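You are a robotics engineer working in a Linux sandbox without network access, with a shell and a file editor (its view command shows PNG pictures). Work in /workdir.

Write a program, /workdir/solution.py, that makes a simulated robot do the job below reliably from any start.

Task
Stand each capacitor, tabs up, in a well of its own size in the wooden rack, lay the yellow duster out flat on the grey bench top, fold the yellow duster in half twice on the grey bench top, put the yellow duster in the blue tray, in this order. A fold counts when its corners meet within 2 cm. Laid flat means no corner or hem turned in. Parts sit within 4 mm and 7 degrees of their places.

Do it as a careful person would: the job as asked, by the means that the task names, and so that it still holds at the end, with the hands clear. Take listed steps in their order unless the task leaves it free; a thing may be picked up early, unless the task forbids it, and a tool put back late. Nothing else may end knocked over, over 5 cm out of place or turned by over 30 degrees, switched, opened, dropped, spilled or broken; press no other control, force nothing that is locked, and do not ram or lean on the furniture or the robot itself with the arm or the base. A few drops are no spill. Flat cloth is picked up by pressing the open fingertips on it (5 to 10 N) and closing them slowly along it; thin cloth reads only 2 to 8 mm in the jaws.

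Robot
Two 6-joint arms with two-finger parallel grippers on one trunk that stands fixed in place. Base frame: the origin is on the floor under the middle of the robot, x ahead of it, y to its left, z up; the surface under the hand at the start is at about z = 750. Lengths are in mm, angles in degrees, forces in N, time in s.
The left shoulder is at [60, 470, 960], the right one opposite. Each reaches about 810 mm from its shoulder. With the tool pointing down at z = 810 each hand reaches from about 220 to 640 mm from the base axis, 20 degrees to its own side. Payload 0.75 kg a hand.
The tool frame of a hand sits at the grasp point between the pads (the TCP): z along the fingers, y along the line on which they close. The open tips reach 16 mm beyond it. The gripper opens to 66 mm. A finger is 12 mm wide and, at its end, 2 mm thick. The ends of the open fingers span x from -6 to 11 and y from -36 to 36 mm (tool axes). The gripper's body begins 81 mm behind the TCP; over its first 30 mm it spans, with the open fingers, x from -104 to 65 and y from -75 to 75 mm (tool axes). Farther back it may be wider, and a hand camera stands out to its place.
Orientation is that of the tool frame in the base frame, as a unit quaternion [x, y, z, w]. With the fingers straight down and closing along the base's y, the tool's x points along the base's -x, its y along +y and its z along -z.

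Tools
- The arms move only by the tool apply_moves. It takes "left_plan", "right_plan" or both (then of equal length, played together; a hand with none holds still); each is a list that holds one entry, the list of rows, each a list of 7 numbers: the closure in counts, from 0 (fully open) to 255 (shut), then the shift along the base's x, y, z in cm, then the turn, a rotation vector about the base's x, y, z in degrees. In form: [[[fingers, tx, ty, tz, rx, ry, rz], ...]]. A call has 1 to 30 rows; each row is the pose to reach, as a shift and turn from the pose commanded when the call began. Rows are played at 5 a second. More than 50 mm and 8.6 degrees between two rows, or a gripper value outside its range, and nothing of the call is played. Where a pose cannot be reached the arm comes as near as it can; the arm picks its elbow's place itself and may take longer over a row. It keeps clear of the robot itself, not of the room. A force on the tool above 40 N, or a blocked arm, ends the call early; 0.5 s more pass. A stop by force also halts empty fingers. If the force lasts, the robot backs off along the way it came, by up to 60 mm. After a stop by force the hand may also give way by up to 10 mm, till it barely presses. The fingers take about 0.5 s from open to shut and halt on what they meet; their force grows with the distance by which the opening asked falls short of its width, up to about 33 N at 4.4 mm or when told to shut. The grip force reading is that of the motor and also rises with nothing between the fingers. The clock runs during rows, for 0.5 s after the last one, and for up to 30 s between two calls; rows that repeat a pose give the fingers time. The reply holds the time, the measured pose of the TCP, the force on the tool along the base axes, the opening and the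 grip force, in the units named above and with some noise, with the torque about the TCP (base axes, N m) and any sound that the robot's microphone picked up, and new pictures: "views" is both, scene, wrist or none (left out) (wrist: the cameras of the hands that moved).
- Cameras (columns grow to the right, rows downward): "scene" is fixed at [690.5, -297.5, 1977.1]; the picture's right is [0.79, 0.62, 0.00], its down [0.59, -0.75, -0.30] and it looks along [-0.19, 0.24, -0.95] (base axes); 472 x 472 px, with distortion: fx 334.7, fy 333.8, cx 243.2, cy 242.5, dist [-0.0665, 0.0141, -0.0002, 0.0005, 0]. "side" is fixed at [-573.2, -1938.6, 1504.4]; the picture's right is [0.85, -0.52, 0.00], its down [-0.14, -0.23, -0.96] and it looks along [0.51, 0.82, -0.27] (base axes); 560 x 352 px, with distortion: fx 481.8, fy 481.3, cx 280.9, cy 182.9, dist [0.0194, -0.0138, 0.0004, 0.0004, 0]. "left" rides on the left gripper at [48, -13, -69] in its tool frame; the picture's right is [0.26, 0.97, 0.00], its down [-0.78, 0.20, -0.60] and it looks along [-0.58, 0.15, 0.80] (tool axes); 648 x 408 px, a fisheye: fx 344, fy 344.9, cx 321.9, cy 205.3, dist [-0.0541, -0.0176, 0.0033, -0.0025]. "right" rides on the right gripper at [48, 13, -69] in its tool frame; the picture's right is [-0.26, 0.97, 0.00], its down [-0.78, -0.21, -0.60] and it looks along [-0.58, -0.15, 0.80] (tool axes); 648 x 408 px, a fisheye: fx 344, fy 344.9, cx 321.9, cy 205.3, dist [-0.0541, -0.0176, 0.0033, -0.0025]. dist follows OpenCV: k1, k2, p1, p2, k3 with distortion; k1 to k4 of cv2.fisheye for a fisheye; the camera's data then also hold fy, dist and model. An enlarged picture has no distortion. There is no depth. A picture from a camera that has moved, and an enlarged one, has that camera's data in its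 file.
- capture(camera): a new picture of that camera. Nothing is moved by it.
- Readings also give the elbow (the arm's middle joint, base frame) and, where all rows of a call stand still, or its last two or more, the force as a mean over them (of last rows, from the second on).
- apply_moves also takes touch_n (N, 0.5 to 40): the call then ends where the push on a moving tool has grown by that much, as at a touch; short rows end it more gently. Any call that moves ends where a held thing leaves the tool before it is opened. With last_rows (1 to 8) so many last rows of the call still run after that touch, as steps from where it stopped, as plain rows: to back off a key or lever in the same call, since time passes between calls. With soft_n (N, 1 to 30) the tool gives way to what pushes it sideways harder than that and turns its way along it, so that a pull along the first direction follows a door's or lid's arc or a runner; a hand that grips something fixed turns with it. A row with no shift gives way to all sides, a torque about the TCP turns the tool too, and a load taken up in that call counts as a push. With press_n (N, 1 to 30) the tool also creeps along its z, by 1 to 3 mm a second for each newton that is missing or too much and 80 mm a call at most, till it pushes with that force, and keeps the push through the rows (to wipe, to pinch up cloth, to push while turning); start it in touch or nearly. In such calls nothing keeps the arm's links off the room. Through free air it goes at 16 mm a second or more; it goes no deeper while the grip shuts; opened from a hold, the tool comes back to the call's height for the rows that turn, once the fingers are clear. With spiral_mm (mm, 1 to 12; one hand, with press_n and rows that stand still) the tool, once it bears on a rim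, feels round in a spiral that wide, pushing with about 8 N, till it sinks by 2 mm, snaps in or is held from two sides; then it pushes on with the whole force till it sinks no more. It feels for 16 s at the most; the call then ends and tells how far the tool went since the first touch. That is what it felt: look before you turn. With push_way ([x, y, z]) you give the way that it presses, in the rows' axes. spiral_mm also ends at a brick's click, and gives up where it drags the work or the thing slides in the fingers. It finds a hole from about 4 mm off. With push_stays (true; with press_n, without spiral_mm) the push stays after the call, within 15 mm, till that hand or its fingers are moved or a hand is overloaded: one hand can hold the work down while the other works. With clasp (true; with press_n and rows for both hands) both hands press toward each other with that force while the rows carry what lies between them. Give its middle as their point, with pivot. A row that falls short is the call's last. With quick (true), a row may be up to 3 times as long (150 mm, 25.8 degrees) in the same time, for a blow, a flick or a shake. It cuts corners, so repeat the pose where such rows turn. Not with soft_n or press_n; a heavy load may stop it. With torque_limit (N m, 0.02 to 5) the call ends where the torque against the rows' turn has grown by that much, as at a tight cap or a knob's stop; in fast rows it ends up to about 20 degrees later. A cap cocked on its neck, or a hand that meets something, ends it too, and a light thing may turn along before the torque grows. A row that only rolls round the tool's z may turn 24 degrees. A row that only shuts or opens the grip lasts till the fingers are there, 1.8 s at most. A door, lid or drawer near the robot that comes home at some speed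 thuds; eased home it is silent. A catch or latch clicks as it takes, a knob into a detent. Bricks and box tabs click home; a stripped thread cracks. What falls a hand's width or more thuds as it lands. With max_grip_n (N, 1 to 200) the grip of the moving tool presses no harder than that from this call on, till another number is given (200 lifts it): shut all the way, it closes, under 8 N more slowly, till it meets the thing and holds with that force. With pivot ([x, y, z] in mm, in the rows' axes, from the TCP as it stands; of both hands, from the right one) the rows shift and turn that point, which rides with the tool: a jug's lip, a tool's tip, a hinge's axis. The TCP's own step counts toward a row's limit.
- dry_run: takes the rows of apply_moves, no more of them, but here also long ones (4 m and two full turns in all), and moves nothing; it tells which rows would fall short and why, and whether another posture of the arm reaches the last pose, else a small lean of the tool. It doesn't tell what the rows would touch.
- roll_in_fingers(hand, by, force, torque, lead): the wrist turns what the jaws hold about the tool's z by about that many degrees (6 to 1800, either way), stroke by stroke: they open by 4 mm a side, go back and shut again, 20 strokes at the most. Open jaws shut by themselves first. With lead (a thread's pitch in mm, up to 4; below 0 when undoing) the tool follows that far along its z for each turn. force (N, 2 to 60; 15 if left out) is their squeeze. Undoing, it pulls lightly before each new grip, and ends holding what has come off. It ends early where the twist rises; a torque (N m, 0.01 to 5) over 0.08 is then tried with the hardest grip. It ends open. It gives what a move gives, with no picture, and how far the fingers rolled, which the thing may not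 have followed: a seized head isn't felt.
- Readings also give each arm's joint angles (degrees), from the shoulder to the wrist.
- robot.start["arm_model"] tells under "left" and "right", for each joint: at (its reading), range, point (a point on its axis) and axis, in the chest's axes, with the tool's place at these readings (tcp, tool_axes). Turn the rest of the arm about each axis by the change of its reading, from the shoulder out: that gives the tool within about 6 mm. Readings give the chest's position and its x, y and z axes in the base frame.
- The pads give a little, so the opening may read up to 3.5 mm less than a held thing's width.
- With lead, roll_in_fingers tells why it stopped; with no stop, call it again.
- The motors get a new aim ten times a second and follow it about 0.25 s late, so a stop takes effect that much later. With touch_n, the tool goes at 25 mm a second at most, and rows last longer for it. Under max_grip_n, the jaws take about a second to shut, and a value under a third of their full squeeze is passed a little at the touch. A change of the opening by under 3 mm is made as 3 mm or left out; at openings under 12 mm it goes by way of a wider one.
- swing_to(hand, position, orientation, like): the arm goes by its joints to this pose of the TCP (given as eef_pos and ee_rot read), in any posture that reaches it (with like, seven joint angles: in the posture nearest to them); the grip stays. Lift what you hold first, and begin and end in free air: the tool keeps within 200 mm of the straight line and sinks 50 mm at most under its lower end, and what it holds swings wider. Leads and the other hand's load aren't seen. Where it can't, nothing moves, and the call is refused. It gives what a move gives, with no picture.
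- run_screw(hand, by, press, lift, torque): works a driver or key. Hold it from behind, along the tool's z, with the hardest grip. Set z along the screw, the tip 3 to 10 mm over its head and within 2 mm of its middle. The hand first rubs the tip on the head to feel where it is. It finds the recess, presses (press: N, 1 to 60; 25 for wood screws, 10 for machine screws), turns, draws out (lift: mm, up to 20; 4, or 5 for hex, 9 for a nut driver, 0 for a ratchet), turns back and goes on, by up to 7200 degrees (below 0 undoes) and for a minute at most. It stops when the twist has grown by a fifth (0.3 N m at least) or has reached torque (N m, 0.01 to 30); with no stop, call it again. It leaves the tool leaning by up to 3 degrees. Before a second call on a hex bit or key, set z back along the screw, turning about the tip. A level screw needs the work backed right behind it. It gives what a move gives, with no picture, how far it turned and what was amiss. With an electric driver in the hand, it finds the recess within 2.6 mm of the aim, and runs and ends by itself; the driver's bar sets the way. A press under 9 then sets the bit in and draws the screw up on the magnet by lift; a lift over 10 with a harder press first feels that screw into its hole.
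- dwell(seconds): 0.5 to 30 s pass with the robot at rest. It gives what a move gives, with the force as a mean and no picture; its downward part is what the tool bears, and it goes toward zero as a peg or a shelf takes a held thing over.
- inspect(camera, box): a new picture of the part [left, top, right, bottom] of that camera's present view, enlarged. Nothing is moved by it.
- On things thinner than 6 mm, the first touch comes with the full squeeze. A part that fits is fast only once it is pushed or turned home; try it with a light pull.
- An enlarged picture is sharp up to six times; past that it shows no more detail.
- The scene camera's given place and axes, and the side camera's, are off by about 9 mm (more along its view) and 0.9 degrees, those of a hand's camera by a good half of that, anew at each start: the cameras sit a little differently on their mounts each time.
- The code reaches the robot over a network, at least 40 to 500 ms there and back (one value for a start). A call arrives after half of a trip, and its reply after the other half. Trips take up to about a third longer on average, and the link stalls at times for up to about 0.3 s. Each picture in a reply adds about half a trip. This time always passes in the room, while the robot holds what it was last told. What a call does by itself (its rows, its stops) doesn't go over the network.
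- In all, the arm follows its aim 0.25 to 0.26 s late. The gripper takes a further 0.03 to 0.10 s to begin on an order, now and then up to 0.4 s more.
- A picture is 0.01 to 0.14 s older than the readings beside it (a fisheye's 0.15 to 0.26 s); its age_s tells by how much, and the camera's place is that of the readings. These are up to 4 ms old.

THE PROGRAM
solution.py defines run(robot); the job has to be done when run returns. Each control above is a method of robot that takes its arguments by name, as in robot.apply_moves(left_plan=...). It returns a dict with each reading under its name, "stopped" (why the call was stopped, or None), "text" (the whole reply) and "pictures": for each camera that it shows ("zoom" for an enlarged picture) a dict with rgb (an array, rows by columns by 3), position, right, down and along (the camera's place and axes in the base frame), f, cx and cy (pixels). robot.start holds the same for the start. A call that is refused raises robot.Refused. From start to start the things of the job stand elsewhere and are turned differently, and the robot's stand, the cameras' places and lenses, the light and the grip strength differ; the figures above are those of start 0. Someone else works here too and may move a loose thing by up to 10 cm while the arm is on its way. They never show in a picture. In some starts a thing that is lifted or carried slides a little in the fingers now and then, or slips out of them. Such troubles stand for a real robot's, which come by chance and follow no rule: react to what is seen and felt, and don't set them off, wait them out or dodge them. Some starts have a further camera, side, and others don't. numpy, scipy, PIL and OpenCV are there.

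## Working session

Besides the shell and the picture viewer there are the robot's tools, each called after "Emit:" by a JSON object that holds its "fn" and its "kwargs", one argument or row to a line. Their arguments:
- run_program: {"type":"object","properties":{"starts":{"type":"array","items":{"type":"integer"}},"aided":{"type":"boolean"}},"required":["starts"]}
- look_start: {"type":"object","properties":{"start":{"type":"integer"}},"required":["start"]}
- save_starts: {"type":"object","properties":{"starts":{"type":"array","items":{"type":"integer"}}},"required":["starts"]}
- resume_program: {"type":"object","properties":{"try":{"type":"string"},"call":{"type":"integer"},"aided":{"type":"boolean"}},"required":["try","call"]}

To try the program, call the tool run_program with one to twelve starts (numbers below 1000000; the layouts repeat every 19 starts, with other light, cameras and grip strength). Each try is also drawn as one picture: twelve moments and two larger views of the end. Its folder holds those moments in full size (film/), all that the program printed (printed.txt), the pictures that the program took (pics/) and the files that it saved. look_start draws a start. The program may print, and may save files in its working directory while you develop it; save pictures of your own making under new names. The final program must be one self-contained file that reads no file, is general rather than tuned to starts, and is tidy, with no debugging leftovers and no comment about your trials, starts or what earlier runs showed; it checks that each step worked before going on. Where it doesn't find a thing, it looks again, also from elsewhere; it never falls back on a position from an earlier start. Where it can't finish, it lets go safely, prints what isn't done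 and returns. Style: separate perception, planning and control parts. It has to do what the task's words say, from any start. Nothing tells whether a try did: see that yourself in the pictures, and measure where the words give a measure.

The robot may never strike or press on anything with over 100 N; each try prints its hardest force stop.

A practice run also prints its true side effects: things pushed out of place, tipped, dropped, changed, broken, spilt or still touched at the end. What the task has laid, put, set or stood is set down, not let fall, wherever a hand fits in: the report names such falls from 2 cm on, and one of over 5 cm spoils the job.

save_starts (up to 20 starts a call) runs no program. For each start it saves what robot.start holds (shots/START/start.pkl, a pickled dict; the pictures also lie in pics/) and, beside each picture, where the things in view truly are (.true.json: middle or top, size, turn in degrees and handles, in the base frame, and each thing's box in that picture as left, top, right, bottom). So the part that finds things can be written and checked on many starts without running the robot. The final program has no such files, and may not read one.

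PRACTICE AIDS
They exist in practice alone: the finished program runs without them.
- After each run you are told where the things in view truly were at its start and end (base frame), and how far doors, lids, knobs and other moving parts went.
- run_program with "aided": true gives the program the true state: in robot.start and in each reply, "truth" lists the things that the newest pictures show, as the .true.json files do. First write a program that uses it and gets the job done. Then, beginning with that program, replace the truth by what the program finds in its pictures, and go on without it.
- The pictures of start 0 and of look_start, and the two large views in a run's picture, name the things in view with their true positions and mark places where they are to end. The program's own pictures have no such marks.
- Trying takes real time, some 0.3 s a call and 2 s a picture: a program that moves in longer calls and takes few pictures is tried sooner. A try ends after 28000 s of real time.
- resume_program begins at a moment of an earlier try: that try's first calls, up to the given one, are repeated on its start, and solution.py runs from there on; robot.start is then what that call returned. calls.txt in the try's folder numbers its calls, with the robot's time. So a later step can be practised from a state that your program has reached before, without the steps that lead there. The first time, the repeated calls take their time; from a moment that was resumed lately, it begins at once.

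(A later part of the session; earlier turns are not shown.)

```bash
cd /workdir && cat src/d_capacitors.py src/e_duster.py
```

```text
# ======================================================================================================
# Perception: the capacitors
# ======================================================================================================

@dataclass(eq=False)
class Capacitor:
    """`pose` has its origin in the middle of the foot and its z toward the tabs."""
    kind: Kind
    pose: np.ndarray
    well: int = None

    @property
    def foot(self):
        return self.pose[:3, 3]

    @property
    def lid(self):
        return carry(self.pose, self.kind.height * UP)

    @property
    def upright(self):
        return self.pose[2, 2] > 0.95

    def hull(self, grow=0.0):
        rim = circle(self.kind.radius + grow, 16)[0]
        tabs = rim / 2 + (self.kind.height + TAB_HEIGHT + grow) * UP
        return carry(self.pose, np.vstack([rim - grow * UP, rim + (self.kind.height + grow) * UP, tabs]))

    def distances(self, points):
        local, half = carry(inverse(self.pose), points), (self.kind.height + TAB_HEIGHT) / 2
        return outside(np.c_[np.hypot(local[:, 0], local[:, 1]) - self.kind.radius, np.abs(local[:, 2] - half) - half])


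def capacitor_colours(view):
    """How much each pixel looks like a lid, and like each kind's sleeve."""
    rgb = smooth(view.rgb, 0.9)
    green, blue = shares(rgb)
    level, plain = rgb.mean(-1), ramp(blue, 0.56, 0.64)
    lid = ramp(-green, -0.965, -0.93) * ramp(-blue, -1.15, -1.08) * ramp(level, 30, 42) * ramp(-level, -145, -125)
    tabs = cv2.morphologyEx(lid * plain, cv2.MORPH_CLOSE, cv2.getStructuringElement(cv2.MORPH_ELLIPSE, (11, 11)))
    colours = {'lid': np.maximum(lid * plain, tabs * (1 - plain)),
               'blue': ramp(blueness(rgb), 0.06, 0.2),
               'white': ramp(level, 125, 160) * ramp(blue, 0.7, 0.8) * ramp(-green, -0.99, -0.965),
               'black': ramp(-level, -62, -45) * plain}
    colours['silver'] = ramp(level, 55, 75) * ramp(blue, 0.7, 0.8) * (1 - colours['blue']) * (1 - colours['lid'])
    return colours


def standing_scores(view, colours, kind, grid, hidden):
    """How well a capacitor with its foot at each point of the grid fits the picture, and where that can be told."""
    def mean_over(image, height, inner, outer):
        offsets = np.linalg.norm(Grid(np.eye(4), (2 * outer, 2 * outer), grid.step).local, axis=-1)
        weights = (ramp(offsets - inner, -grid.step / 2, grid.step / 2) if inner else 1.0) * ramp(outer - offsets, -grid.step / 2, grid.step / 2)
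        return cv2.filter2D(view.sample(grid.points + height * UP, image), -1, weights / weights.sum())

    lid, sleeve, radius = colours['lid'], colours[kind.name], kind.radius
    score = mean_over(lid, kind.height, 0, kind.lid - 0.5) - mean_over(lid, kind.height, kind.lid + 1, radius + 3)
    body = np.maximum(lid, sleeve) - (colours['white'] if kind.name == 'silver' else 0)
    fits = np.mean([mean_over(body, share * kind.height, 0, radius - 2) for share in (0.15, 0.6)], 0)
    if kind.name != 'black':
        fits = (fits + mean_over(sleeve, kind.height, kind.lid + 0.5, radius - 0.3)) / 2
    return score * (0.3 + 0.7 * np.clip(fits, 0, 1)), mean_over(~hidden, kind.height, 0, radius) > 0.85


def find_standing(views, masks, area, size, kinds=KINDS, step=1.5):
    """Upright capacitors with their feet on the level of `area`, best first, each with its score."""
    grid, found = Grid(area, size, step), []
    colours = [capacitor_colours(view) for view in views]
    for kind in kinds:
        scores, seen = np.array([standing_scores(view, colour, kind, grid, mask)
                                 for view, colour, mask in zip(views, colours, masks)]).transpose(1, 0, 2, 3)
        score = ((scores * seen).sum(0) / np.maximum(seen.sum(0), min(len(views), 2))).astype(np.float32)
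        peaks = np.argwhere((score == cv2.dilate(score, np.ones((9, 9)))) & (score > 0.2))
        found += [(score[row, column], Capacitor(kind, make_pose(grid.points[row, column]))) for row, column in peaks]
    kept = []
    for score, each in sorted(found, key=lambda pair: -pair[0]):
        if all(flat_distance(each.foot, other.foot) > each.kind.radius + other.kind.radius - 2 for _, other in kept):
            kept.append((score, each))
    return kept


def capacitor_edges(capacitor, eye):
    """Points, tangents and outward directions of the lid's edge and of the body's outline, in the capacitor's frame."""
    kind, eye = capacitor.kind, carry(inverse(capacitor.pose), eye)
    points, tangents, outwards = circle(kind.lid, 48)
    lid = (points + kind.height * UP, tangents, outwards)
    spread = np.arccos(min(1.0, kind.radius / np.hypot(*eye[:2])))
    outwards = heading(bearing(eye) + spread * np.r_[np.linspace(-0.9, 0.9, 20), [-1.0] * 14, [1.0] * 14])
    heights = np.r_[[0.3] * 20, np.tile(np.linspace(3, kind.height - 8, 14), 2)]
    tangents = np.vstack([np.cross(UP, outwards[:20]), np.tile(UP, (28, 1))])
    return lid, (kind.radius * outwards + np.outer(heights, UP), tangents, outwards)


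def edge_steps(kind):
    """How the colour steps outward at the lid's edge and at the body's outline."""
    def levels(colours):
        return np.log(colours + 25)

    def contrast(inner, outer):
        return np.linalg.norm(levels(outer) - levels(inner), axis=-1)

    def bluer(inner, outer):
        return (levels(outer) - levels(inner)) @ (-1.0, 0.0, 1.0)

    def brighter(inner, outer):
        return (outer - inner)[..., 2] / 150

    return {'blue': bluer, 'black': contrast}.get(kind.name, brighter), contrast


def fit_standing(view, capacitor, hidden):
    """The foot of an upright capacitor from its edges, or None."""
    scale = view.focal[0] / np.linalg.norm(capacitor.lid - view.position)
    spreads, change = np.array([3.0, 3.0, 0.5, 0.2]), np.zeros(4)
    for reach in (2.0, 1.2, 0.8):
        pose = shifted(capacitor.pose, change[:3] * spreads[:3])
        lid, body = capacitor_edges(Capacitor(capacitor.kind, pose), view.position)
        edges = [snap_to_edges(view, carry(pose, points), tangents, outwards, reach, step, least)
                 for (points, tangents, outwards), step, least in zip((lid, body), edge_steps(capacitor.kind), (0.08, 0.15))]
        edges[1].found &= values_at(hidden, edges[1].pixels, 1) < 0.1
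        if edges[0].found.sum() < 14:
            return None

        def misses(x):
            foot = capacitor.foot + x[:3] * spreads[:3]
            return np.r_[edges[0].misses(view, foot + lid[0] + x[3] * spreads[3] * lid[2]),
                         edges[1].misses(view, foot + body[0])] / (0.3 + 0.1 * scale)

        change = least_squares(lambda x: np.r_[softened(misses(x), 1.2 * reach), 3 * x], change).x
    if np.sum(np.abs(misses(change)[:edges[0].found.sum()]) < 2.0) < 14:
        return None
    return capacitor.foot + change[:3] * spreads[:3]


class Hold:
    """How a capacitor lies in the fingers, and how it looked there when it was taken; views are in the tool frame."""

    def __init__(self, kind, pose, view, hidden):
        self.kind, self.taken, self.pose = kind, pose, pose
        disc = Grid(lifted(np.eye(4), kind.height), (2 * kind.radius, 2 * kind.radius), 1.0).points.reshape(-1, 3)
        outwards = np.tile(circle(1.0, 90)[0], (26, 1))
        body = kind.radius * outwards + np.outer(np.repeat(kind.height - 1.4 * np.arange(26), 90), UP)
        points = carry(pose, np.vstack([disc[np.hypot(disc[:, 0], disc[:, 1]) < kind.radius - 0.5], body]))
        normals = np.vstack([np.tile(UP, (len(points) - len(body), 1)), outwards]) @ pose[:3, :3].T
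        shown = (np.sum(normals * unit(view.position - points), 1) > 0.3) & (values_at(hidden, view.project(points), 1) < 0.1)
        self.points, self.view = points[shown], view

    @staticmethod
    def _detail(view, sigma):
        level = np.log(view.rgb.mean(-1) + 30)
        return np.clip(smooth(level, sigma) - smooth(level, 3 * sigma), -0.12, 0.12)

    def _likeness(self, view, changes, sigma):
        slides = np.array([make_pose(PAD) @ small_pose((x, 0, z, 0, swing, 0)) @ make_pose(-PAD) for x, z, swing in changes])
        points = self.points[::int(sigma)]
        was = self.view.sample(points[None], self._detail(self.view, sigma))[0]
        now = view.sample(np.einsum('nij,pj->npi', slides[:, :3, :3], points) + slides[:, None, :3, 3], self._detail(view, sigma))
        return unit(now - now.mean(1, keepdims=True)) @ unit(was - was.mean()), slides

    def update(self, view):
        """Takes in a new view; tells by how much the foot has moved in the fingers."""
        changes = np.array(list(itertools.product(np.arange(-9, 9.1, 1.5), np.arange(-4.5, 19, 1.5), np.arange(-24, 25, 4))))
        scores, _ = self._likeness(view, changes, 3.0)
        best = changes[np.argmax(scores - 0.006 * np.linalg.norm(changes * (1, 1, 0.5), axis=1))]
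        changes = np.vstack([np.zeros(3), best + np.array(list(itertools.product(*[np.arange(-3, 4)] * 3))) * (0.4, 0.4, 1.0)])
        scores, slides = self._likeness(view, changes, 1.3)
        pose = slides[scores.argmax() if scores.max() > max(0.45, scores[0] + 0.12) else 0] @ self.taken
        moved, self.pose = np.linalg.norm(pose[:3, 3] - self.pose[:3, 3]), pose
        return moved


# ======================================================================================================
# Perception: the duster
# ======================================================================================================

def cloth_colour(rgb):
    return ramp(-blueness(rgb), 0.12, 0.4)


def stripe_colour(rgb):
    return ramp(-shares(rgb)[0], -0.8, -0.6)


def cloth_pattern(rgb):
    return np.stack([cloth_colour(rgb), cloth_colour(rgb) * stripe_colour(rgb)], -1)


@dataclass(eq=False)
class Corner:
    """A corner of the duster's outline."""
    point: np.ndarray
    sides: np.ndarray                        # the two directions that lead away from it
    likeness: float                          # of the pattern to that at a true corner
    blunt: float                             # how much of its tip is missing

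    @property
    def inward(self):
        return unit(self.sides.sum(0))

    @property
    def true(self):
        return self.likeness > 0.6


class Footprint:
    """The duster as it lies on a level, from pictures and their masks; each picture fills in what those before it hide."""

    def __init__(self, pictures, grid):
        self.grid, self.seen = grid, np.zeros(grid.points.shape[:2], bool)
        self.rgb = np.full(grid.points.shape, GREY, np.float32)
        for view, hidden in pictures:
            new = (view.sample(grid.points, ~hidden) > 0.99) & ~self.seen
            self.rgb[new] = view.sample(grid.points, smooth(view.rgb, 0.5))[new]
            self.seen |= new
        cloth = cv2.morphologyEx((cloth_colour(self.rgb) > 0.5).astype(np.uint8), cv2.MORPH_OPEN, np.ones((3, 3)))
        contours = [each for each in cv2.findContours(cloth, cv2.RETR_EXTERNAL, cv2.CHAIN_APPROX_NONE)[0]
                    if cv2.contourArea(each) * grid.step ** 2 > 600 and self._yellow_within(each)]
        self.cloth = cv2.drawContours(np.zeros_like(cloth), contours, -1, 1, cv2.FILLED) > 0
        self.outlines = [grid.point(each[:, 0]) for each in contours]

    def _yellow_within(self, contour):
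        inside = cv2.drawContours(np.zeros(self.seen.shape, np.uint8), [contour], -1, 1, cv2.FILLED) > 0
        return np.mean(blueness(self.rgb[inside]) < -0.42) > 0.2

    @property
    def points(self):
        return self.grid.points[self.cloth]

    @property
    def area(self):
        return self.cloth.sum() * self.grid.step ** 2

    def value(self, image, points):
        return values_at(image, self.grid.cell(points), 0.0)

    def depth(self):
        """How far each cell lies inside the outline."""
        return cv2.distanceTransform(self.cloth.astype(np.uint8), cv2.DIST_L2, 3) * self.grid.step

    def unseen_border(self):
        """Points of the outline at which the duster may go on out of sight."""
        points = np.vstack(self.outlines + [np.zeros((0, 3))])
        return points[self.value(cv2.erode(self.seen.astype(np.uint8), np.ones((5, 5)), borderValue=0), points) < 0.5]

    def _likeness(self, point, sides):
        u, v = np.meshgrid(np.arange(2.0, 64.0), np.arange(2.0, 64.0))
        points = point + u[..., None] * sides[0] + v[..., None] * sides[1]
        shown = self.value(self.cloth, points) > 0.99
        if shown.mean() < 0.6:
            return 0.0
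        stripes = self.value(stripe_colour(self.rgb), points)[shown]
        patterns = [smooth(((u + a) % CHECK < STRIPE) | ((v + b) % CHECK < STRIPE), 2.0)[shown]
                    for a, b in itertools.product((0, STRIPE), repeat=2)]
        return max(unit(stripes - stripes.mean()) @ unit(pattern - pattern.mean()) for pattern in patterns)

    def _corner_at(self, line, index):
        reach = np.linalg.norm(line - line[index], axis=1)
        arms = []
        for way in (-1, 1):
            run = (index + way * np.arange(min(len(line), int(60 / self.grid.step)))) % len(line)
            run = run[:np.argmax(np.r_[reach[run], np.inf] > 32)]
            points = line[run[reach[run] > 6]]
            if len(points) < 8:
                return None
            _, spread, axes = np.linalg.svd(points - points.mean(0), full_matrices=False)
            if spread[1] > 1.3 * np.sqrt(len(points)) or self.value(self.seen, points + 3 * unit(line[index] - line.mean(0))).mean() < 0.6:
                return None
            arms.append((points.mean(0), axes[0] * np.sign(axes[0] @ (points.mean(0) - line[index]))))
        (first, first_way), (second, second_way) = arms
        if abs(first_way @ second_way) > 0.45:
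            return None
        sides = np.array([first_way, second_way])
        point = first + first_way * np.linalg.solve((sides * [[1], [-1]]).T[:2], (second - first)[:2])[0]
        blunt = flat_distance(line, point).min()
        if blunt > 9 or self.value(self.cloth, (point + 15 * sides.sum(0))[None])[0] < 0.5:
            return None
        return Corner(point, sides, self._likeness(point, sides), blunt)

    def corners(self):
        """The outline's square corners, the truest first."""
        found, span = [], int(20 / self.grid.step)
        for line in self.outlines:
            sharpness = np.sum(unit(np.roll(line, span, 0) - line) * unit(np.roll(line, -span, 0) - line), 1)
            for index in np.argsort(-sharpness):
                if sharpness[index] < -0.6:
                    break
                if sharpness[index] >= sharpness.take(np.arange(index - span // 2, index + span // 2), mode='wrap').max():
                    corner = self._corner_at(line, index)
                    if corner is not None and all(flat_distance(corner.point, other.point) > 10 for other in found):
                        found.append(corner)
        return sorted(found, key=lambda corner: -corner.likeness)

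    def rectangle(self, size, tolerance):
        """Four points round the outline, if that is a whole rectangle of this size, its long side first; else None."""
        corners = [corner.point for corner in self.corners() if corner.blunt < 0.55 * tolerance]
        for points in itertools.combinations(corners, 4):
            points = np.array(sorted(points, key=lambda point: bearing(point - np.mean(points, 0))))
            points = np.roll(points, int(flat_distance(points[0], points[1]) < flat_distance(points[1], points[2])), 0)
            lengths = flat_distance(points, np.roll(points, -1, 0))
            sides = outline(points, 4, 0)[0]
            if (np.abs(lengths - np.tile(size, 2)).max() < tolerance
                    and cKDTree(np.vstack(self.outlines)).query(sides)[0].max() < tolerance):
                return points
        return None

    def frame(self):
        """The pose and the size of the least rectangle round the duster; its x is the side that points most ahead."""
        (x, y), size, angle = cv2.minAreaRect(self.points[:, :2].astype(np.float32))
        pose = level_pose(x, y, self.grid.pose[2, 3], wrapped(np.radians(angle), np.pi / 2))
        return pose, np.ptp(carry(inverse(pose), self.points), axis=0)[:2]

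    def chord(self, point, way):
        """The two points at which the line through `point` leaves the duster, the one behind first."""
        strip = Grid(level_pose(*point, bearing(way)), (900, 16), 1.0)
        along = strip.local[0, self.value(self.cloth, strip.points).mean(0) > 0.5, 0]
        if len(along) == 0:
            raise Trouble('the duster is not whole in the picture')
        return point + np.outer(along[[0, -1]], way)

    def halving_points(self, way, insets):
        """The line that halves the duster across `way`: its points this far inside the right edge and the left one."""
        across = np.cross(UP, way)
        ends = self.chord(self.frame()[0][:3, 3], across)
        return [self.chord(end + (inset + 10) * inward, way).mean(0) - 10 * inward
                for end, inset, inward in zip(ends, insets, (across, -across))]

    def follows(self, point, way):
        """How well the stripes round `point` run along and across `way`, from -1 to 1."""
        patch = Grid(level_pose(*point, bearing(way)), (70, 70), 1.0)
        across, along = np.gradient(smooth(self.value(stripe_colour(self.rgb), patch.points), 1.5))
        slopes = along + 1j * across
        return np.cos(np.angle(np.sum(slopes ** 4 / (np.abs(slopes) ** 2 + 1e-9))))

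    def drift(self, view, hidden, point, window):
        """By how much a close view shows the duster shifted near `point`; None if it shows something else there."""
        near, wide = (Grid(make_pose(at_height(point, self.grid.pose[2, 3])), (size, size), 1.0) for size in (window, window + 30))
        shown = (view.sample(near.points, ~hidden) > 0.99).astype(np.float32)
        known = smooth(cloth_pattern(self.value(self.rgb, wide.points)), 1.2)
        seen = smooth(cloth_pattern(view.sample(near.points, smooth(view.rgb, 1.0))), 1.2)
        costs = cv2.matchTemplate(known, seen, cv2.TM_SQDIFF, mask=shown) / max(shown.sum(), 1.0)
        cost, _, cell, _ = cv2.minMaxLoc(costs)
        shift = np.r_[wide.half - near.half - cell, 0.0]
        return shift if cost < 0.07 and np.abs(shift).max() < 14 else None


def lowest_ray(view, hidden, near):
    """The direction in which a camera lower down sees the lowest point of the duster that hangs about `near`; or None."""
    cloth = (blueness(smooth(view.rgb, 0.8)) < -0.22) & ~hidden
    parts, _ = ndimage.label(cloth)
    rays = view.rays(np.argwhere(cloth & (np.bincount(parts.ravel())[parts] > 40))[:, ::-1])
    points = passing(view.position, rays, near)
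    fits = (flat_distance(points, near) < 110) & (points[:, 2] > view.position[2])
    return rays[fits][points[fits, 2].argmin()] if fits.any() else None
```

```bash
cd /workdir && cat src/f_calibration.py src/g_planning.py
```

```text
# ======================================================================================================
# Calibration: where the hands and the cameras truly are
# ======================================================================================================

class ArmModel:
    """An arm's true geometry: its readings corrected for joint offsets, sag, base tilt and the camera's seat."""
    OFFSETS, SAG, BASE, SEAT, FLANGE = slice(0, 6), slice(6, 12), slice(12, 18), slice(18, 24), slice(24, 27)
    SPREADS = np.array([1.5, 1.5, 1.5, 3, 3, 3] + [1e-4, 0.03, 0.05, 0.1, 0.1, 1e-4]
                       + [1, 1, 1, 0.5, 0.5, 1e-4] + [5, 5, 6, 0.5, 0.5, 0.5] + [1, 1, 0.7])

    def __init__(self, side, start):
        self.chain = Chain(start['arm_model'][side], np.array(start['chest position']))
        self.mount = inverse(self.chain.tool) @ View(start['pictures'][side]).pose
        self.errors = np.zeros(len(self.SPREADS))

    def _base(self):
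        foot = make_pose(self.chain.points[0])
        return foot @ small_pose(self.errors[self.BASE]) @ inverse(foot)

    def _slack(self, torques):
        return np.radians(self.errors[self.OFFSETS] + self.errors[self.SAG] * torques)

    def tool(self, joints, torques=None):
        torques = self.chain.weight_torques(joints) if torques is None else torques
        return self._base() @ self.chain.pose(joints + self._slack(torques)) @ make_pose(self.errors[self.FLANGE])

    @property
    def seat(self):
        """The camera's pose in the tool frame."""
        return make_pose(self.errors[self.SEAT][:3]) @ self.mount @ small_pose(np.r_[0, 0, 0, self.errors[self.SEAT][3:]])

    def joints_for(self, pose, seed=None):
        """The joint readings at which the tool truly has this pose, or None."""
        pose = inverse(self._base()) @ pose @ make_pose(-self.errors[self.FLANGE])
        joints = self.chain.direct(pose) if seed is None else self.chain.backward(pose, seed + self._slack(0.0))
        return None if joints is None else joints - self._slack(self.chain.weight_torques(joints))

    def joints_behind(self, view, seed):
        """The joint readings that go with a picture of this hand's camera."""
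        joints = self.chain.backward(view.pose @ inverse(self.mount), seed)
        return seed if joints is None else joints


@dataclass
class RackShot:
    """The rack as seen from one camera; `model` and `joints` are None for the scene camera."""
    model: object
    joints: object
    in_camera: np.ndarray
    weight: np.ndarray

    @staticmethod
    def of(model, joints, in_camera, information):
        floor = np.diag(np.array([0.2, 0.2, 0.2, 0.05, 0.05, 0.05]) ** 2)
        spread = 0.3 * np.linalg.inv(information) + floor
        return RackShot(model, joints, in_camera, np.linalg.cholesky(np.linalg.inv(spread)).T)


def calibrate(shots, fingers, scene_pose, rack):
    """Sets the arms' errors so that all shots agree; gives the scene camera's pose, the rack's, and the shots that fit.

    `fingers` holds, for each arm's model, a view of its camera and the pixels of the fingertips in it.
    """
    models, count = list(fingers), len(ArmModel.SPREADS)
    spreads = np.r_[np.tile(ArmModel.SPREADS, len(models)), [7, 7, 12, 0.9, 0.9, 0.9], [50, 50, 0.1]]
    torques = [None if shot.model is None else shot.model.chain.weight_torques(shot.joints) for shot in shots]

    def unpack(scaled):
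        values = scaled * spreads
        for i, model in enumerate(models):
            model.errors = values[i * count:(i + 1) * count]
        return scene_pose @ small_pose(values[-9:-3]), rack @ level_pose(values[-3], values[-2], 0, values[-1])

    def misfits(scaled):
        scene, place = unpack(scaled)
        parts = []
        for shot, torque, counts in zip(shots, torques, trusted):
            camera = scene if shot.model is None else shot.model.tool(shot.joints, torque) @ shot.model.seat
            parts.append(counts * shot.weight @ pose_change(inverse(camera @ shot.in_camera) @ place))
        for model, (view, pixels) in fingers.items():
            if pixels is not None:
                parts.append((view.placed(model.seat).project(FINGER_CORNER * [[1, -1, 1], [1, 1, 1]]) - pixels).ravel())
        return np.concatenate(parts + [scaled])

    scaled, trusted = np.zeros(len(spreads)), np.ones(len(shots), bool)
    while True:
        scaled = least_squares(misfits, scaled, max_nfev=5).x
        sizes = np.sqrt(np.mean(misfits(scaled)[:6 * len(shots)].reshape(-1, 6) ** 2, 1))
        if sizes.max() < 2.5:
            return (*unpack(scaled), trusted)
        trusted[sizes.argmax()] = False


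# ======================================================================================================
# Planning: what is in the way, and poses that keep clear of it
# ======================================================================================================

STAND_FRONT, STAND_TOP_Z = 178.0, 832.0      # the robot's own stand


def box_surface(low, high, spacing):
    axes = [np.linspace(a, b, int((b - a) / spacing) + 2) for a, b in zip(low, high)]
    points = np.stack(np.meshgrid(*axes), -1).reshape(-1, 3)
    return points[np.any(np.isclose(points, low) | np.isclose(points, high), 1)]


def finger_points(opening):
    """Points on the two fingers, in the tool frame."""
    depth, across, face, side = (part.ravel() for part in np.meshgrid(
        [16, 8, 0, -10, -20, -32, -45, -60], np.linspace(-1, 1, 5), [0, 1], [-1, 1]))
    width, thickness = np.interp(depth, (-45, 16), (23, 7)), np.interp(depth, (-45, 16), (18, 3))
    return np.stack([2 + across * width, side * (opening / 2 + face * thickness), depth], 1)


HAND_BODY = np.vstack([box_surface(low, high, 18) for low, high in (
    ((-26, -76, -110), (26, 76, -64)), ((28, -34, -100), (68, 34, -55)),
    ((-116, -25, -140), (-60, 25, -84)), ((-42, -42, -225), (42, 42, -110)))])


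def hand_points(opening):
    return np.vstack([finger_points(opening), HAND_BODY])


def distance_to_block(points, top, size):
    """From a block that stands on the bench; `top` is the pose of the middle of its upper face."""
    local = carry(inverse(top), points)
    return outside(np.c_[np.abs(local[:, :2]) - size[:2] / 2, local[:, 2]])


@dataclass
class Room:
    """What is known of the things on the bench."""
    bench: np.ndarray = None
    card: np.ndarray = None
    tray: np.ndarray = None
    rack: np.ndarray = None
    capacitors: list = field(default_factory=list)

    @property
    def wall(self):
        return self.bench[1, 3] + BENCH_SIZE[1] / 2 + WALL_GAP

    def well_floor(self, well):
        return carry(self.rack, WELLS[well][1]) - WELL_DEPTH * UP

    def free_wells(self, kind):
        taken = [each.well for each in self.capacitors]
        return [well for well, (size, _) in enumerate(WELLS) if size == kind and well not in taken]

    def loose_capacitors(self):
        return [each for each in self.capacitors if each.well is None]

    def place_rack(self, pose):
        self.rack = pose
        for each in self.capacitors:
            if each.well is not None:
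                each.pose = make_pose(self.well_floor(each.well))

    def open_bench(self, points):
        """Which points lie on the bench, but not under the rack or the card."""
        return (within(carry(inverse(self.bench), points), BENCH_SIZE, 5) & (self.furniture_gaps(points) > WALL_GAP - 5)
                & ~within(carry(inverse(self.rack), points), RACK_SIZE, 5))

    def furniture_gaps(self, points):
        """Each point's distance from the wall, the robot's stand and the instruction card."""
        gaps = np.minimum(self.wall - points[:, 1], outside(np.c_[points[:, 0] - STAND_FRONT, points[:, 2] - STAND_TOP_Z]))
        if self.card is not None:
            local = carry(inverse(self.card), points)
            front = local @ unit((-CARD_SIZE[2], 0, CARD_RIDGE))
            gaps = np.minimum(gaps, outside(np.c_[front, np.abs(local[:, 1]) - CARD_SIZE[1] / 2]))
        return gaps

    def thing_gaps(self, points, spared=()):
        """Each point's distance from the rack, the tray and the capacitors, but for those `spared`."""
        gaps = [distance_to_block(points, getattr(self, name), size)
                for name, size in (('rack', RACK_SIZE), ('tray', TRAY_SIZE))
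                if getattr(self, name) is not None and not any(name is other for other in spared)]
        gaps += [each.distances(points) for each in self.capacitors if not any(each is other for other in spared)]
        return np.min(gaps + [np.full(len(points), np.inf)], 0)

    def clearance(self, pose, opening=FULL_OPENING, spared=()):
        """How near a hand comes to anything; the furniture's place is less sure, so it counts as nearer."""
        points = carry(pose, hand_points(opening))
        return min(self.furniture_gaps(points).min() - 8, self.thing_gaps(points, spared).min(),
                   carry(pose, HAND_BODY)[:, 2].min() - BENCH_Z)


def ease_of(model, pose):
    """How many degrees the arm is from a limit, from full stretch or from a straight wrist at this pose."""
    joints = model.joints_for(pose)
    if joints is None:
        return -1.0
    return float(np.degrees(min(model.chain.margin(joints), joints[2] - np.radians(12), joints[4] - np.radians(6))))


def viewing_pose(model, target, axes, distance, ahead=14.0):
    """The pose from which the hand's camera sees `target` so many degrees ahead of the fingers' direction."""
    way = np.array([-np.sin(np.radians(ahead)), 0.0, np.cos(np.radians(ahead))])
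    return make_pose(target - axes @ (model.seat[:3, 3] * (1, 0, 1) + distance * way), axes)


# Yaw, lean, roll, the camera's distance, and how far ahead of the fingers the rack appears.
SURVEY_STAGES = (
    ('left', ((-25, -3, 0, 420, 42), (0, -5, 0, 420, 42), (30, -3, 0, 420, 42), (65, 10, 0, 390, 38))),
    ('left', ((35, 25, 10, 290, 14), (30, 5, -22, 270, 14), (0, 3, 0, 270, 14), (-30, 5, 18, 270, 14), (-15, 28, 0, 290, 14),
              (5, 12, 0, 290, 30))),
    ('right', ((65, 25, 0, 470, 30), (85, 10, 0, 480, 42), (45, 22, 22, 480, 36), (70, 32, -20, 560, 34),
               (100, 22, 15, 600, 44), (60, 18, 25, 640, 48), (80, 38, 0, 600, 28), (78, 12, -12, 700, 52))))
SURVEY_FLOOR_Z = 895.0


def survey_poses(room, model, ways):
    """Varied poses from which a hand's camera sees the rack."""
    poses = []
    for yaw, lean, roll, distance, ahead in ways:
        for more in itertools.product((0, 40, 80, 120), (0, 10, 20), (0, 20)):
            pose = viewing_pose(model, room.rack[:3, 3], tool_axes(yaw + more[2], lean + more[1], roll), distance + more[0], ahead)
            pose = lifted(pose, max(0.0, SURVEY_FLOOR_Z - pose[2, 3]))
            if ease_of(model, pose) > 8 and room.clearance(pose) > 30:
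                poses.append(pose)
                break
    return poses


def resting_pose(side):
    return make_pose((260, 500, 1040) if side == 'left' else (280, -440, 1020), tool_axes())


def arm_solids(model, joints):
    """Point sets whose hulls hold the arm."""
    _, _, (_, shoulder, elbow, _, wrist, _) = model.chain.forward(joints)
    ball = 42 * unit(box_surface((-1, -1, -1), (1, 1, 1), 1.5))
    tool = model.tool(joints)
    return [np.vstack([shoulder + ball, elbow + ball]), np.vstack([elbow + ball, wrist + ball]),
            carry(tool, HAND_BODY), carry(tool, finger_points(FULL_OPENING))]


def hidden_by_fingers(view, tool, opening):
    """Mask of what the hand's own fingers, and the lens's rim, hide in its camera's picture."""
    pixels = np.stack(np.meshgrid(*map(np.arange, view.size)), -1)
    hidden = np.linalg.norm(pixels - view.centre, axis=-1) > (318 if view.model == 'fisheye' else np.inf)
    for side in (-1, 1):
        outline_of_finger = [(x, side * (opening / 2 + y), z) for z, xs, ys in ((17.5, (-5, 9), (-0.5, 4)), (-50, (-23, 27), (4, 34)))
                             for x in xs for y in ys]
        hidden |= view.covered_by(carry(tool, outline_of_finger))
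    return hidden


GRIP_DEPTH = 14.0                            # of the pads, below a capacitor's lid
GRIP_ROOM, RELEASE_ROOM = 14.0, 8.0          # by how much the fingers open wider than a capacitor


def upright_hold(kind, lean):
    """The pose in the tool frame of an upright capacitor that is taken with this lean."""
    axes = tool_axes(0, lean)
    return inverse(make_pose((kind.height - GRIP_DEPTH) * UP - axes @ PAD, axes))


def hand_for(held, foot, yaw):
    """The hand's pose that stands a held capacitor on `foot`."""
    return level_pose(*foot, np.radians(yaw)) @ inverse(held)


def best_yaw(room, model, capacitor, held, foot, room_to_open):
    """The merit and the yaw of the best way to come down on `foot` with this hold; the yaw is None if there is no way."""
    best, opening = (-np.inf, None), 2 * capacitor.kind.radius + room_to_open
    natural = np.degrees(bearing(foot - model.chain.shoulder)) / 2
    for yaw in sorted(np.arange(-120.0, 121.0, 10.0), key=lambda yaw: abs(yaw - natural)):
        pose, detour = hand_for(held, foot, yaw), 0.06 * abs(yaw - natural)
        if 9.0 - detour <= best[0]:
            break
        gap = min(room.clearance(lifted(pose, height), opening, (capacitor,)) for height in (0, 20, 45))
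        if gap > 1.5:
            ease = min(ease_of(model, lifted(pose, height)) for height in (-5, 110))
            merit = min(gap, 9.0) - detour - 0.3 * max(0.0, 20 - ease)
            if ease > 4 and merit > best[0]:
                best = (merit, yaw)
    return best


def plan_transfer(room, model, capacitor, well):
    """Merit, lean and yaw for taking a capacitor such that it can be stood in this well; None if there is no way."""
    plans = []
    for lean in (0.0, 10.0, 20.0, 28.0, 36.0):
        held = upright_hold(capacitor.kind, lean)
        first, yaw = best_yaw(room, model, capacitor, held, capacitor.foot, GRIP_ROOM)
        second, _ = best_yaw(room, model, capacitor, held, room.well_floor(well), RELEASE_ROOM)
        if np.isfinite(first + second):
            plans.append((first + second - 0.1 * lean, lean, yaw))
            if plans[-1][0] > 14:
                break
    return max(plans, default=None)


def next_transfer(room, model):
    """The capacitor to take next, its well, and the lean and yaw of the grip; those near the rack go first."""
    best = None
    for capacitor in sorted(room.loose_capacitors(), key=lambda each: flat_distance(each.foot, room.rack[:3, 3])):
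        for well in room.free_wells(capacitor.kind):
            plan = plan_transfer(room, model, capacitor, well) if capacitor.upright else None
            if plan is not None:
                if best is None or plan[0] > best[0]:
                    best = (plan[0], capacitor, well, *plan[1:])
                break
        if best is not None and best[0] > 11:
            break
    return None if best is None else best[1:]


def free_spots(room, capacitor, near):
    """Places on the bench where a capacitor can stand with room round it, the nearest first."""
    front = room.bench[0, 3] - BENCH_SIZE[0] / 2
    spots = at_height(np.array(list(itertools.product(np.arange(front + 45, 560, 20), np.arange(280, room.wall - 90, 20)))), BENCH_Z)
    spots = spots[np.minimum(room.thing_gaps(spots + 20 * UP, (capacitor,)), room.furniture_gaps(spots)) > capacitor.kind.radius + 25]
    return spots[np.argsort(flat_distance(spots, near))]


def scouting_poses(room, model, shift):
    """Poses from which the left hand's camera sees its half of the bench, and the rack from several sides."""
    poses, front = [], room.bench[0, 3] - BENCH_SIZE[0] / 2
    places = [((front + 25, room.wall - back), 0, -10) for back in (490, 330, 170)]
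    places += [(room.rack[:2, 3] + offset, yaw, 0) for offset, yaw in (((-60, 90), -10), ((20, -10), 0), ((-70, -110), 15))]
    for place, yaw, lean in places:
        for back, more in ((0, 0), (40, 5), (80, 10), (120, 20), (170, 30)):
            x, y = np.asarray(place) + shift[:2] - (back, 0)
            pose = make_pose((max(x, 250), min(y, room.wall - 130), 985.0), tool_axes(yaw, lean + more))
            if ease_of(model, pose) > 8 and room.clearance(pose) > 25:
                poses.append(pose)
                break
    return poses


def least_gap(room, start, end, points, spared):
    """How near these points of the tool frame come to anything on the straight way between two poses."""
    count = int(np.linalg.norm(end[:3, 3] - start[:3, 3]) / 15) + 5
    swept = np.vstack([carry(blend(start, end, share), points) for share in np.linspace(0, 1, count)])
    return min(room.thing_gaps(swept, spared).min(), room.furniture_gaps(swept).min() + 6)


def route_over(room, start, end, points, spared=(), floor=0.0):
    """Poses that lead up from `start`, across as low as is safe but not under `floor`, and down to `end`."""
    for height in max(min(start[2, 3], end[2, 3]), floor) + np.arange(0.0, 200.0, 12.0):
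        first, second = (lifted(pose, max(0.0, height - pose[2, 3])) for pose in (start, end))
        if least_gap(room, first, second, points, spared) > 14:
            break
    return [first, second, end]
```

```bash
cd /workdir && cat src/h_control.py src/j_survey.py
```

```text
# ======================================================================================================
# Control
# ======================================================================================================

ROW_TIME, MOST_ROWS = 0.2, 30
ROW_SHIFT, ROW_TURN = 48.0, np.radians(8.3)
STIFFNESS = np.array([43.0, 265.0, 227.0, 10.0, 37.0, 10.4])  # of the joints, in N m per radian


class Friction:
    """Learns how far from its aim each joint comes to rest: it sags under its load and drags against its motion."""

    def __init__(self):
        # For each joint, in degrees: offset, sag per N m, drag, drag per N m.
        self.terms = np.array([[0, 0, 0.12, 0], [0, 0.11, 0.2, 0.075], [0, 0.05, 0.15, 0.06]] + [[0, 0, 0.25, 0]] * 3)
        self.spread = np.tile(np.diag(np.array([0.15, 0.04, 0.1, 0.02]) ** 2), (6, 1, 1))

    @staticmethod
    def _factors(torques, ways):
        return np.stack([np.ones(6), torques, -ways, -ways * np.abs(torques)], 1)

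    def lag(self, torques, ways):
        return np.radians(np.sum(self._factors(torques, ways) * self.terms, 1))

    def learn(self, torques, ways, lag, travel):
        """Takes in the lag of those joints that came to rest after moving."""
        misses = np.degrees(lag - self.lag(torques, ways))
        for i, factors in enumerate(self._factors(torques, ways)):
            if abs(ways[i]) > 0.9 and abs(misses[i]) < 1.5:
                self.spread[i] += np.diag([1.0, 0, 0.3, 0]) * (0.02 + 0.002 * min(np.degrees(travel), 30)) ** 2
                gain = self.spread[i] @ factors / (factors @ self.spread[i] @ factors + 0.06 ** 2)
                self.terms[i] += gain * misses[i]
                self.terms[i, 2:] = np.maximum(self.terms[i, 2:], 0.0)
                self.spread[i] -= np.outer(gain, factors @ self.spread[i])

    def expect_new_load(self):
        self.spread[:, 0, 0] += np.array([0, 0.3, 0.2, 0.1, 0.2, 0]) ** 2


class Arm:
    """What is known of one arm: its readings, the pose that it was last told, and its grip."""

    def __init__(self, side, start):
        self.side = side
        self.model, self.friction = ArmModel(side, start), Friction()
        self.frame = View(start['pictures'][side])
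        self.bench_colour = bench_colour(self.frame)
        self.command, self.guessed = None, False
        self.closure = 0.0
        self.read(start)

    def read(self, reply):
        joints = np.radians(np.array(reply[self.side + '_joint angles'])[Chain.JOINTS])
        pose, jacobian, _ = self.model.chain.forward(joints)
        miss, shifts = reply[self.side + '_eef_pos'] - pose[:3, 3], jacobian[:3]
        self.joints = joints + shifts.T @ np.linalg.solve(shifts @ shifts.T + 150 ** 2 * np.eye(3), miss)
        self.opening = reply[self.side + '_gripper_width']
        self.grip_force = reply[self.side + '_gripper_force']

    @property
    def pose(self):
        return self.model.tool(self.joints)

    @property
    def position(self):
        return self.pose[:3, 3]

    @property
    def tip(self):
        return carry(self.pose, TIP)

    @property
    def sign(self):
        """The way along y to this arm's own side."""
        return 1 if self.side == 'left' else -1

    def joints_along(self, poses):
        track, joints = [], self.joints
        for pose in poses:
            joints = self.model.joints_for(pose, joints)
            if joints is None or self.model.chain.margin(joints) < np.radians(1):
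                raise Trouble(f'the {self.side} arm does not reach {np.round(pose[:3, 3])}')
            track.append(joints)
        return np.array(track)

    def aims_along(self, track):
        """Joint aims that make up for sag and drag, and the way in which each joint moves last."""
        aims, ways, former = [], np.zeros(6), self.joints
        for joints in track:
            step = joints - former
            ways = np.where(np.abs(step) > np.radians(0.015), np.sign(step), ways)
            former = np.where(np.abs(step) > np.radians(0.015), joints, former)
            aims.append(joints - self.friction.lag(self.model.chain.weight_torques(joints), ways))
        return aims, ways

    def resting_aim(self, joints):
        """The aim under which the joints stay where they are without creeping."""
        return joints - self.friction.lag(self.model.chain.weight_torques(joints), np.zeros(6))

    def pressing_aim(self, joints, force):
        """The aim under which the fingertips, held up at these joints, press down with this force."""
        pose, jacobian, _ = self.model.chain.forward(joints)
        torques = -force * (jacobian[:3].T + np.cross(jacobian[3:].T, pose[:3, :3] @ TIP)) @ UP / 1000
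        lag = self.friction.lag(self.model.chain.weight_torques(joints), np.clip(torques / 0.3, -1, 1))
        return joints + torques / STIFFNESS - lag

    def row(self, command, closure):
        swing = turn_vector(command[:3, :3] @ self.command[:3, :3].T)
        return [float(value) for value in np.r_[closure, (command[:3, 3] - self.command[:3, 3]) / 10, np.degrees(swing)]]


def closure_for(opening):
    return float(np.clip(255 * (1 - opening / FULL_OPENING), 0, 255))


def separation(first, second):
    """Distance and angle between two poses."""
    return np.linalg.norm(first[:3, 3] - second[:3, 3]), np.linalg.norm(turn_vector(first[:3, :3] @ second[:3, :3].T))


def timed_rows(routes, speed, spin):
    """The poses, row by row, along routes of equally many poses, played together with a gentle start and end."""
    legs = np.array([[separation(a, b) for a, b in zip(route, route[1:])] for route in routes]).max(0)
    ends = np.r_[0, np.cumsum(np.maximum(legs[:, 0] / speed, np.degrees(legs[:, 1]) / spin) + 1e-6)]
    count = int(np.ceil(ends[-1] / ROW_TIME + (0.9 if ends[-1] > 0.05 else 0)))
    paces = np.minimum(1.0, np.minimum(np.arange(1, count + 1), np.arange(count, 0, -1)) / 2)
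    marks = np.interp(np.cumsum(paces) / paces.sum() * ends[-1], ends, np.arange(len(ends)))
    spots = [(min(int(mark), len(legs) - 1), mark - min(int(mark), len(legs) - 1)) for mark in marks]
    return [[blend(route[leg], route[leg + 1], share) for leg, share in spots] for route in routes]


def within_row_limits(starts, commands):
    """The rows of commands for several arms, with more put in wherever a step would be too long."""
    rows, former = [], starts
    for row in zip(*commands):
        steps = np.array([separation(a, b) for a, b in zip(former, row)]) / (ROW_SHIFT, ROW_TURN)
        parts = int(steps.max()) + 1
        rows += [[blend(a, b, (i + 1) / parts) for a, b in zip(former, row)] for i in range(parts)]
        former = row
    return rows


class Rig:
    """The robot's two arms and its cameras. Poses are true ones, as far as the arms' models know."""

    def __init__(self, robot):
        self.robot = robot
        self.left, self.right = self.arms = tuple(Arm(side, robot.start) for side in ('left', 'right'))
        scene = View(robot.start['pictures']['scene'])
        self.scene_pose, self.scene_given, self.scene_colour = scene.pose, scene.pose, bench_colour(scene)
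        self.scene_frame = scene

    def other(self, arm):
        return self.right if arm is self.left else self.left

    def _call(self, control, **arguments):
        reply = getattr(self.robot, control)(**arguments)
        if 'left_joint angles' in reply:
            for arm in self.arms:
                arm.read(reply)
        return reply

    def _swing(self, arm, joints):
        command = arm.model.chain.pose(arm.resting_aim(joints))
        reply = self._call('swing_to', hand=arm.side, position=command[:3, 3].tolist(),
                           orientation=Rotation.from_matrix(command[:3, :3]).as_quat().tolist(),
                           like=np.insert(np.degrees(joints), 2, 0.0).tolist())
        arm.command, arm.guessed = None if reply['stopped'] else command, False

    def know_command(self, arm):
        """Rows count from the pose last told, which a stop or a press changes; a swing on the spot sets it anew."""
        for _ in range(3):
            if arm.command is None or arm.guessed:
                try:
                    self._swing(arm, arm.joints)
                except self.robot.Refused:        # too near to the other hand: a guess has to do till they are apart
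                    if arm.command is None:
                        arm.command, arm.guessed = arm.model.chain.pose(arm.resting_aim(arm.joints)), True
                    return
        if arm.command is None:
            raise Trouble(f'the {arm.side} arm is held up')

    def _play(self, arms, rows, closures=None, **options):
        """Plays rows of commands; gives the last reply."""
        calls = -(-len(rows) // MOST_ROWS)
        for part in np.array_split(np.arange(len(rows)), calls):
            plans = {arm.side + '_plan': [[arm.row(rows[k][i], arm.closure if closures is None else closures[k][i])
                                           for k in part]] for i, arm in enumerate(arms)}
            reply = self._call('apply_moves', **plans, **options)
            for i, arm in enumerate(arms):
                arm.command = None if reply['stopped'] else rows[part[-1]][i]
            if reply['stopped']:
                break
        return reply

    def move(self, routes, speed=160.0, spin=36.0, free=True):
        """Takes each arm through its list of poses; with `free` nothing is to hold the hands back."""
        arms = list(routes)
        for arm in arms:
            self.know_command(arm)
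        timed = timed_rows([[arm.pose] + list(routes[arm]) for arm in arms], speed, spin)
        tracks = [arm.joints_along(poses) for arm, poses in zip(arms, timed)]
        plans = [arm.aims_along(track) for arm, track in zip(arms, tracks)]
        commands = [[arm.model.chain.pose(aim) for aim in aims + [aims[-1], arm.resting_aim(track[-1])]]
                    for arm, track, (aims, _) in zip(arms, tracks, plans)]
        before = [arm.joints for arm in arms]
        reply = self._play(arms, within_row_limits([arm.command for arm in arms], commands))
        if reply['stopped']:
            raise Trouble(reply['stopped'])
        for arm, track, (aims, ways), was in zip(arms, tracks, plans, before):
            if np.abs(arm.joints - track[-1]).max() > np.radians(1.4 if free else 4.0):
                arm.command = None                # the robot has changed the order, to keep clear of itself
            elif free:
                moved = np.abs(arm.joints - was) > np.radians(0.08)
                arm.friction.learn(arm.model.chain.weight_torques(arm.joints), ways * moved,
                                   arm.joints - aims[-1], np.abs(track[-1] - was).max())

    def go(self, arm, *poses, **manner):
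        self.move({arm: poses}, **manner)

    def settle(self, arm, pose, tolerance=0.5, tries=4):
        """Corrects the hand's pose till it is within `tolerance` mm."""
        for _ in range(tries):
            distance, angle = separation(arm.pose, pose)
            if distance + 60 * angle < tolerance:
                return
            self.go(arm, pose, speed=60)

    def press(self, routes, forces, openings=None):
        """Takes the fingertips through these poses, one to a row, pressing down with this force, or with a force each.

        `openings` holds the grips' opening for each row, or an opening each.
        """
        arms = list(routes)
        for arm in arms:
            self.know_command(arm)
        commands = [[arm.model.chain.pose(arm.pressing_aim(joints, force)) for joints in arm.joints_along(routes[arm])]
                    for arm, force in zip(arms, np.broadcast_to(forces, len(arms)))]
        rows = within_row_limits([arm.command for arm in arms], commands)
        closures = [[arm.closure for arm in arms]] * len(rows)
        if openings is not None:
            closures[-len(openings):] = [[closure_for(each) for each in np.broadcast_to(row, len(arms))] for row in openings]
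        for arm, closure in zip(arms, closures[-1]):
            arm.closure = closure
        return self._play(arms, rows, closures)

    def grip(self, openings, rows=1, **options):
        """Sets the openings of the hands, which stand still, over so many rows."""
        arms = list(openings)
        for arm in arms:
            self.know_command(arm)
        closures = np.linspace([arm.closure for arm in arms], [closure_for(openings[arm]) for arm in arms], rows + 1)[1:]
        for arm, closure in zip(arms, closures[-1]):
            arm.closure = closure
        self._play(arms, [[arm.command for arm in arms]] * rows, closures, **options)

    def look(self, arm, points=None):
        """A picture from a hand's camera, enlarged round `points` if they are given."""
        if points is None:
            view = View(self._call('capture', camera=arm.side)['pictures'][arm.side])
            arm.bench_colour = bench_colour(view, arm.bench_colour)
            arm.joints = arm.model.joints_behind(view, arm.joints)
            pose = arm.pose @ arm.model.seat
        else:
            box = arm.frame.placed(arm.pose @ arm.model.seat).box_round(points)
            view = View(self._call('inspect', camera=arm.side, box=box)['pictures']['zoom'])
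            arm.bench_colour = bench_colour(view, arm.bench_colour)
            pose = arm.pose @ arm.model.seat @ inverse(arm.model.chain.pose(arm.joints) @ arm.model.mount) @ view.pose
        view.rgb *= GREY / arm.bench_colour
        return view.placed(pose)

    def overview(self, points=None):
        """A picture from the scene camera, enlarged round `points` if they are given."""
        if points is None:
            view = View(self._call('capture', camera='scene')['pictures']['scene'])
        else:
            box = self.scene_frame.placed(self.scene_pose).box_round(points)
            view = View(self._call('inspect', camera='scene', box=box)['pictures']['zoom'])
        self.scene_colour = bench_colour(view, self.scene_colour)
        view.rgb *= GREY / self.scene_colour
        return view.placed(self.scene_pose @ inverse(self.scene_given) @ view.pose)


# ======================================================================================================
# The job: looking round
# ======================================================================================================

def hidden_by_arms(rig, view):
    return np.any([view.covered_by(solid) for arm in rig.arms for solid in arm_solids(arm.model, arm.joints)], 0)


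def hand_view(rig, arm):
    """A picture from a hand's camera and the mask of what its fingers hide."""
    view = rig.look(arm)
    return view, hidden_by_fingers(view, arm.pose, arm.opening)


def rack_points(rack, margin=15.0):
    return carry(rack, box_corners(RACK_SIZE + 2 * margin))


def find_furniture(rig, room):
    scene = rig.overview()
    room.bench = find_bench(scene)
    room.card = find_card(scene, room.bench)
    room.tray = find_tray(scene, level_pose(500, 0, BENCH_Z + TRAY_SIZE[2], 0), 400, 88)


def hidden_by_capacitors(room, view):
    return np.any([view.covered_by(each.hull(1.5)) for each in room.capacitors] + [np.zeros(view.rgb.shape[:2], bool)], 0)


def rack_from_above(rig, room):
    """Finds the rack with the scene camera; gives that camera's shot of it."""
    view = rig.overview()
    rough = search_rack(view, level_pose(520, 200, RACK_TOP_Z, -np.pi / 2), 320, 88, hidden_by_arms(rig, view))
    view = rig.overview(rack_points(rough, 25))
    hidden = hidden_by_arms(rig, view)
    room.place_rack(search_rack(view, rough, 12, 4, hidden))
    hidden |= hidden_by_capacitors(room, view)
    level, free = (fit_rack(view, room.rack, level, hidden) for level in (True, False))
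    if level is None or free is None or not free.sure:
        raise Trouble('the scene camera does not show the rack')
    room.place_rack(level.pose)
    return RackShot.of(None, None, inverse(rig.scene_pose) @ free.pose, free.information)


def photograph_rack(rig, room, arm, ways):
    """Takes one hand round the rack; gives its shots of the rack, and each whole picture with the joints behind it."""
    shots, pictures = [], []
    for pose in survey_poses(room, arm.model, ways):
        rig.go(arm, pose)
        view, hidden = hand_view(rig, arm)
        pictures.append((view, arm.joints))
        rough = aim_at_rack(view, room.rack, hidden)
        if np.linalg.norm(view.position - rough[:3, 3]) > 350:
            view = rig.look(arm, rack_points(rough))
        for _ in range(2):
            sighting = fit_rack(view, rough, level=False, hidden=hidden_by_fingers(view, arm.pose, arm.opening))
            if sighting is not None and sighting.support > 150 and sighting.share > 0.65:
                shots.append(RackShot.of(arm.model, arm.joints, inverse(arm.pose @ arm.model.seat) @ sighting.pose, sighting.information))
                break
            rough = rough if sighting is None else sighting.pose
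    return shots, pictures


def calibrate_on_rack(rig, room):
    """Calibrates both arms and the scene camera, in stages; gives the left hand's views."""
    rig.move({arm: [resting_pose(arm.side)] for arm in rig.arms})
    find_furniture(rig, room)
    shots, pictures, fingers = [rack_from_above(rig, room)], {arm: [] for arm in rig.arms}, {}
    for side, ways in SURVEY_STAGES:
        arm = getattr(rig, side)
        if arm is rig.right:
            rig.go(rig.left, lifted(rig.left.pose, max(0.0, 960 - rig.left.position[2])), resting_pose('left'))
        new_shots, new_pictures = photograph_rack(rig, room, arm, ways)
        if len(new_shots) < len(ways) / 2:
            raise Trouble(f'the {side} hand does not see the rack')
        shots, pictures[arm] = shots + new_shots, pictures[arm] + new_pictures
        views = [view.placed(arm.model.mount) for view, _ in pictures[arm]]
        fingers[arm.model] = (views[0], find_fingertips(views))
        rig.scene_pose, room.rack, trusted = calibrate(shots, fingers, rig.scene_given, room.rack)
        if not trusted[0] or trusted.mean() < 0.75:
            raise Trouble('the cameras do not agree on the rack')
        if ways is SURVEY_STAGES[0][1]:
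            find_furniture(rig, room)
    rig.go(rig.right, resting_pose('right'))
    rack = room.rack
    rack_from_above(rig, room)
    if separation(rack, room.rack)[0] > 3:
        raise Trouble('the rack has been moved')
    find_furniture(rig, room)
    model = rig.left.model
    return [view.placed(model.tool(joints) @ model.seat) for view, joints in pictures[rig.left]]


def survey(rig):
    """Finds the fixed things and calibrates the robot; gives the room and the left hand's views of it."""
    room = Room()
    for _ in range(3):
        try:
            return room, calibrate_on_rack(rig, room)
        except Trouble as trouble:
            print(f'Looking round again: {trouble}.')
    raise Trouble('the robot could not be calibrated on the rack')
```

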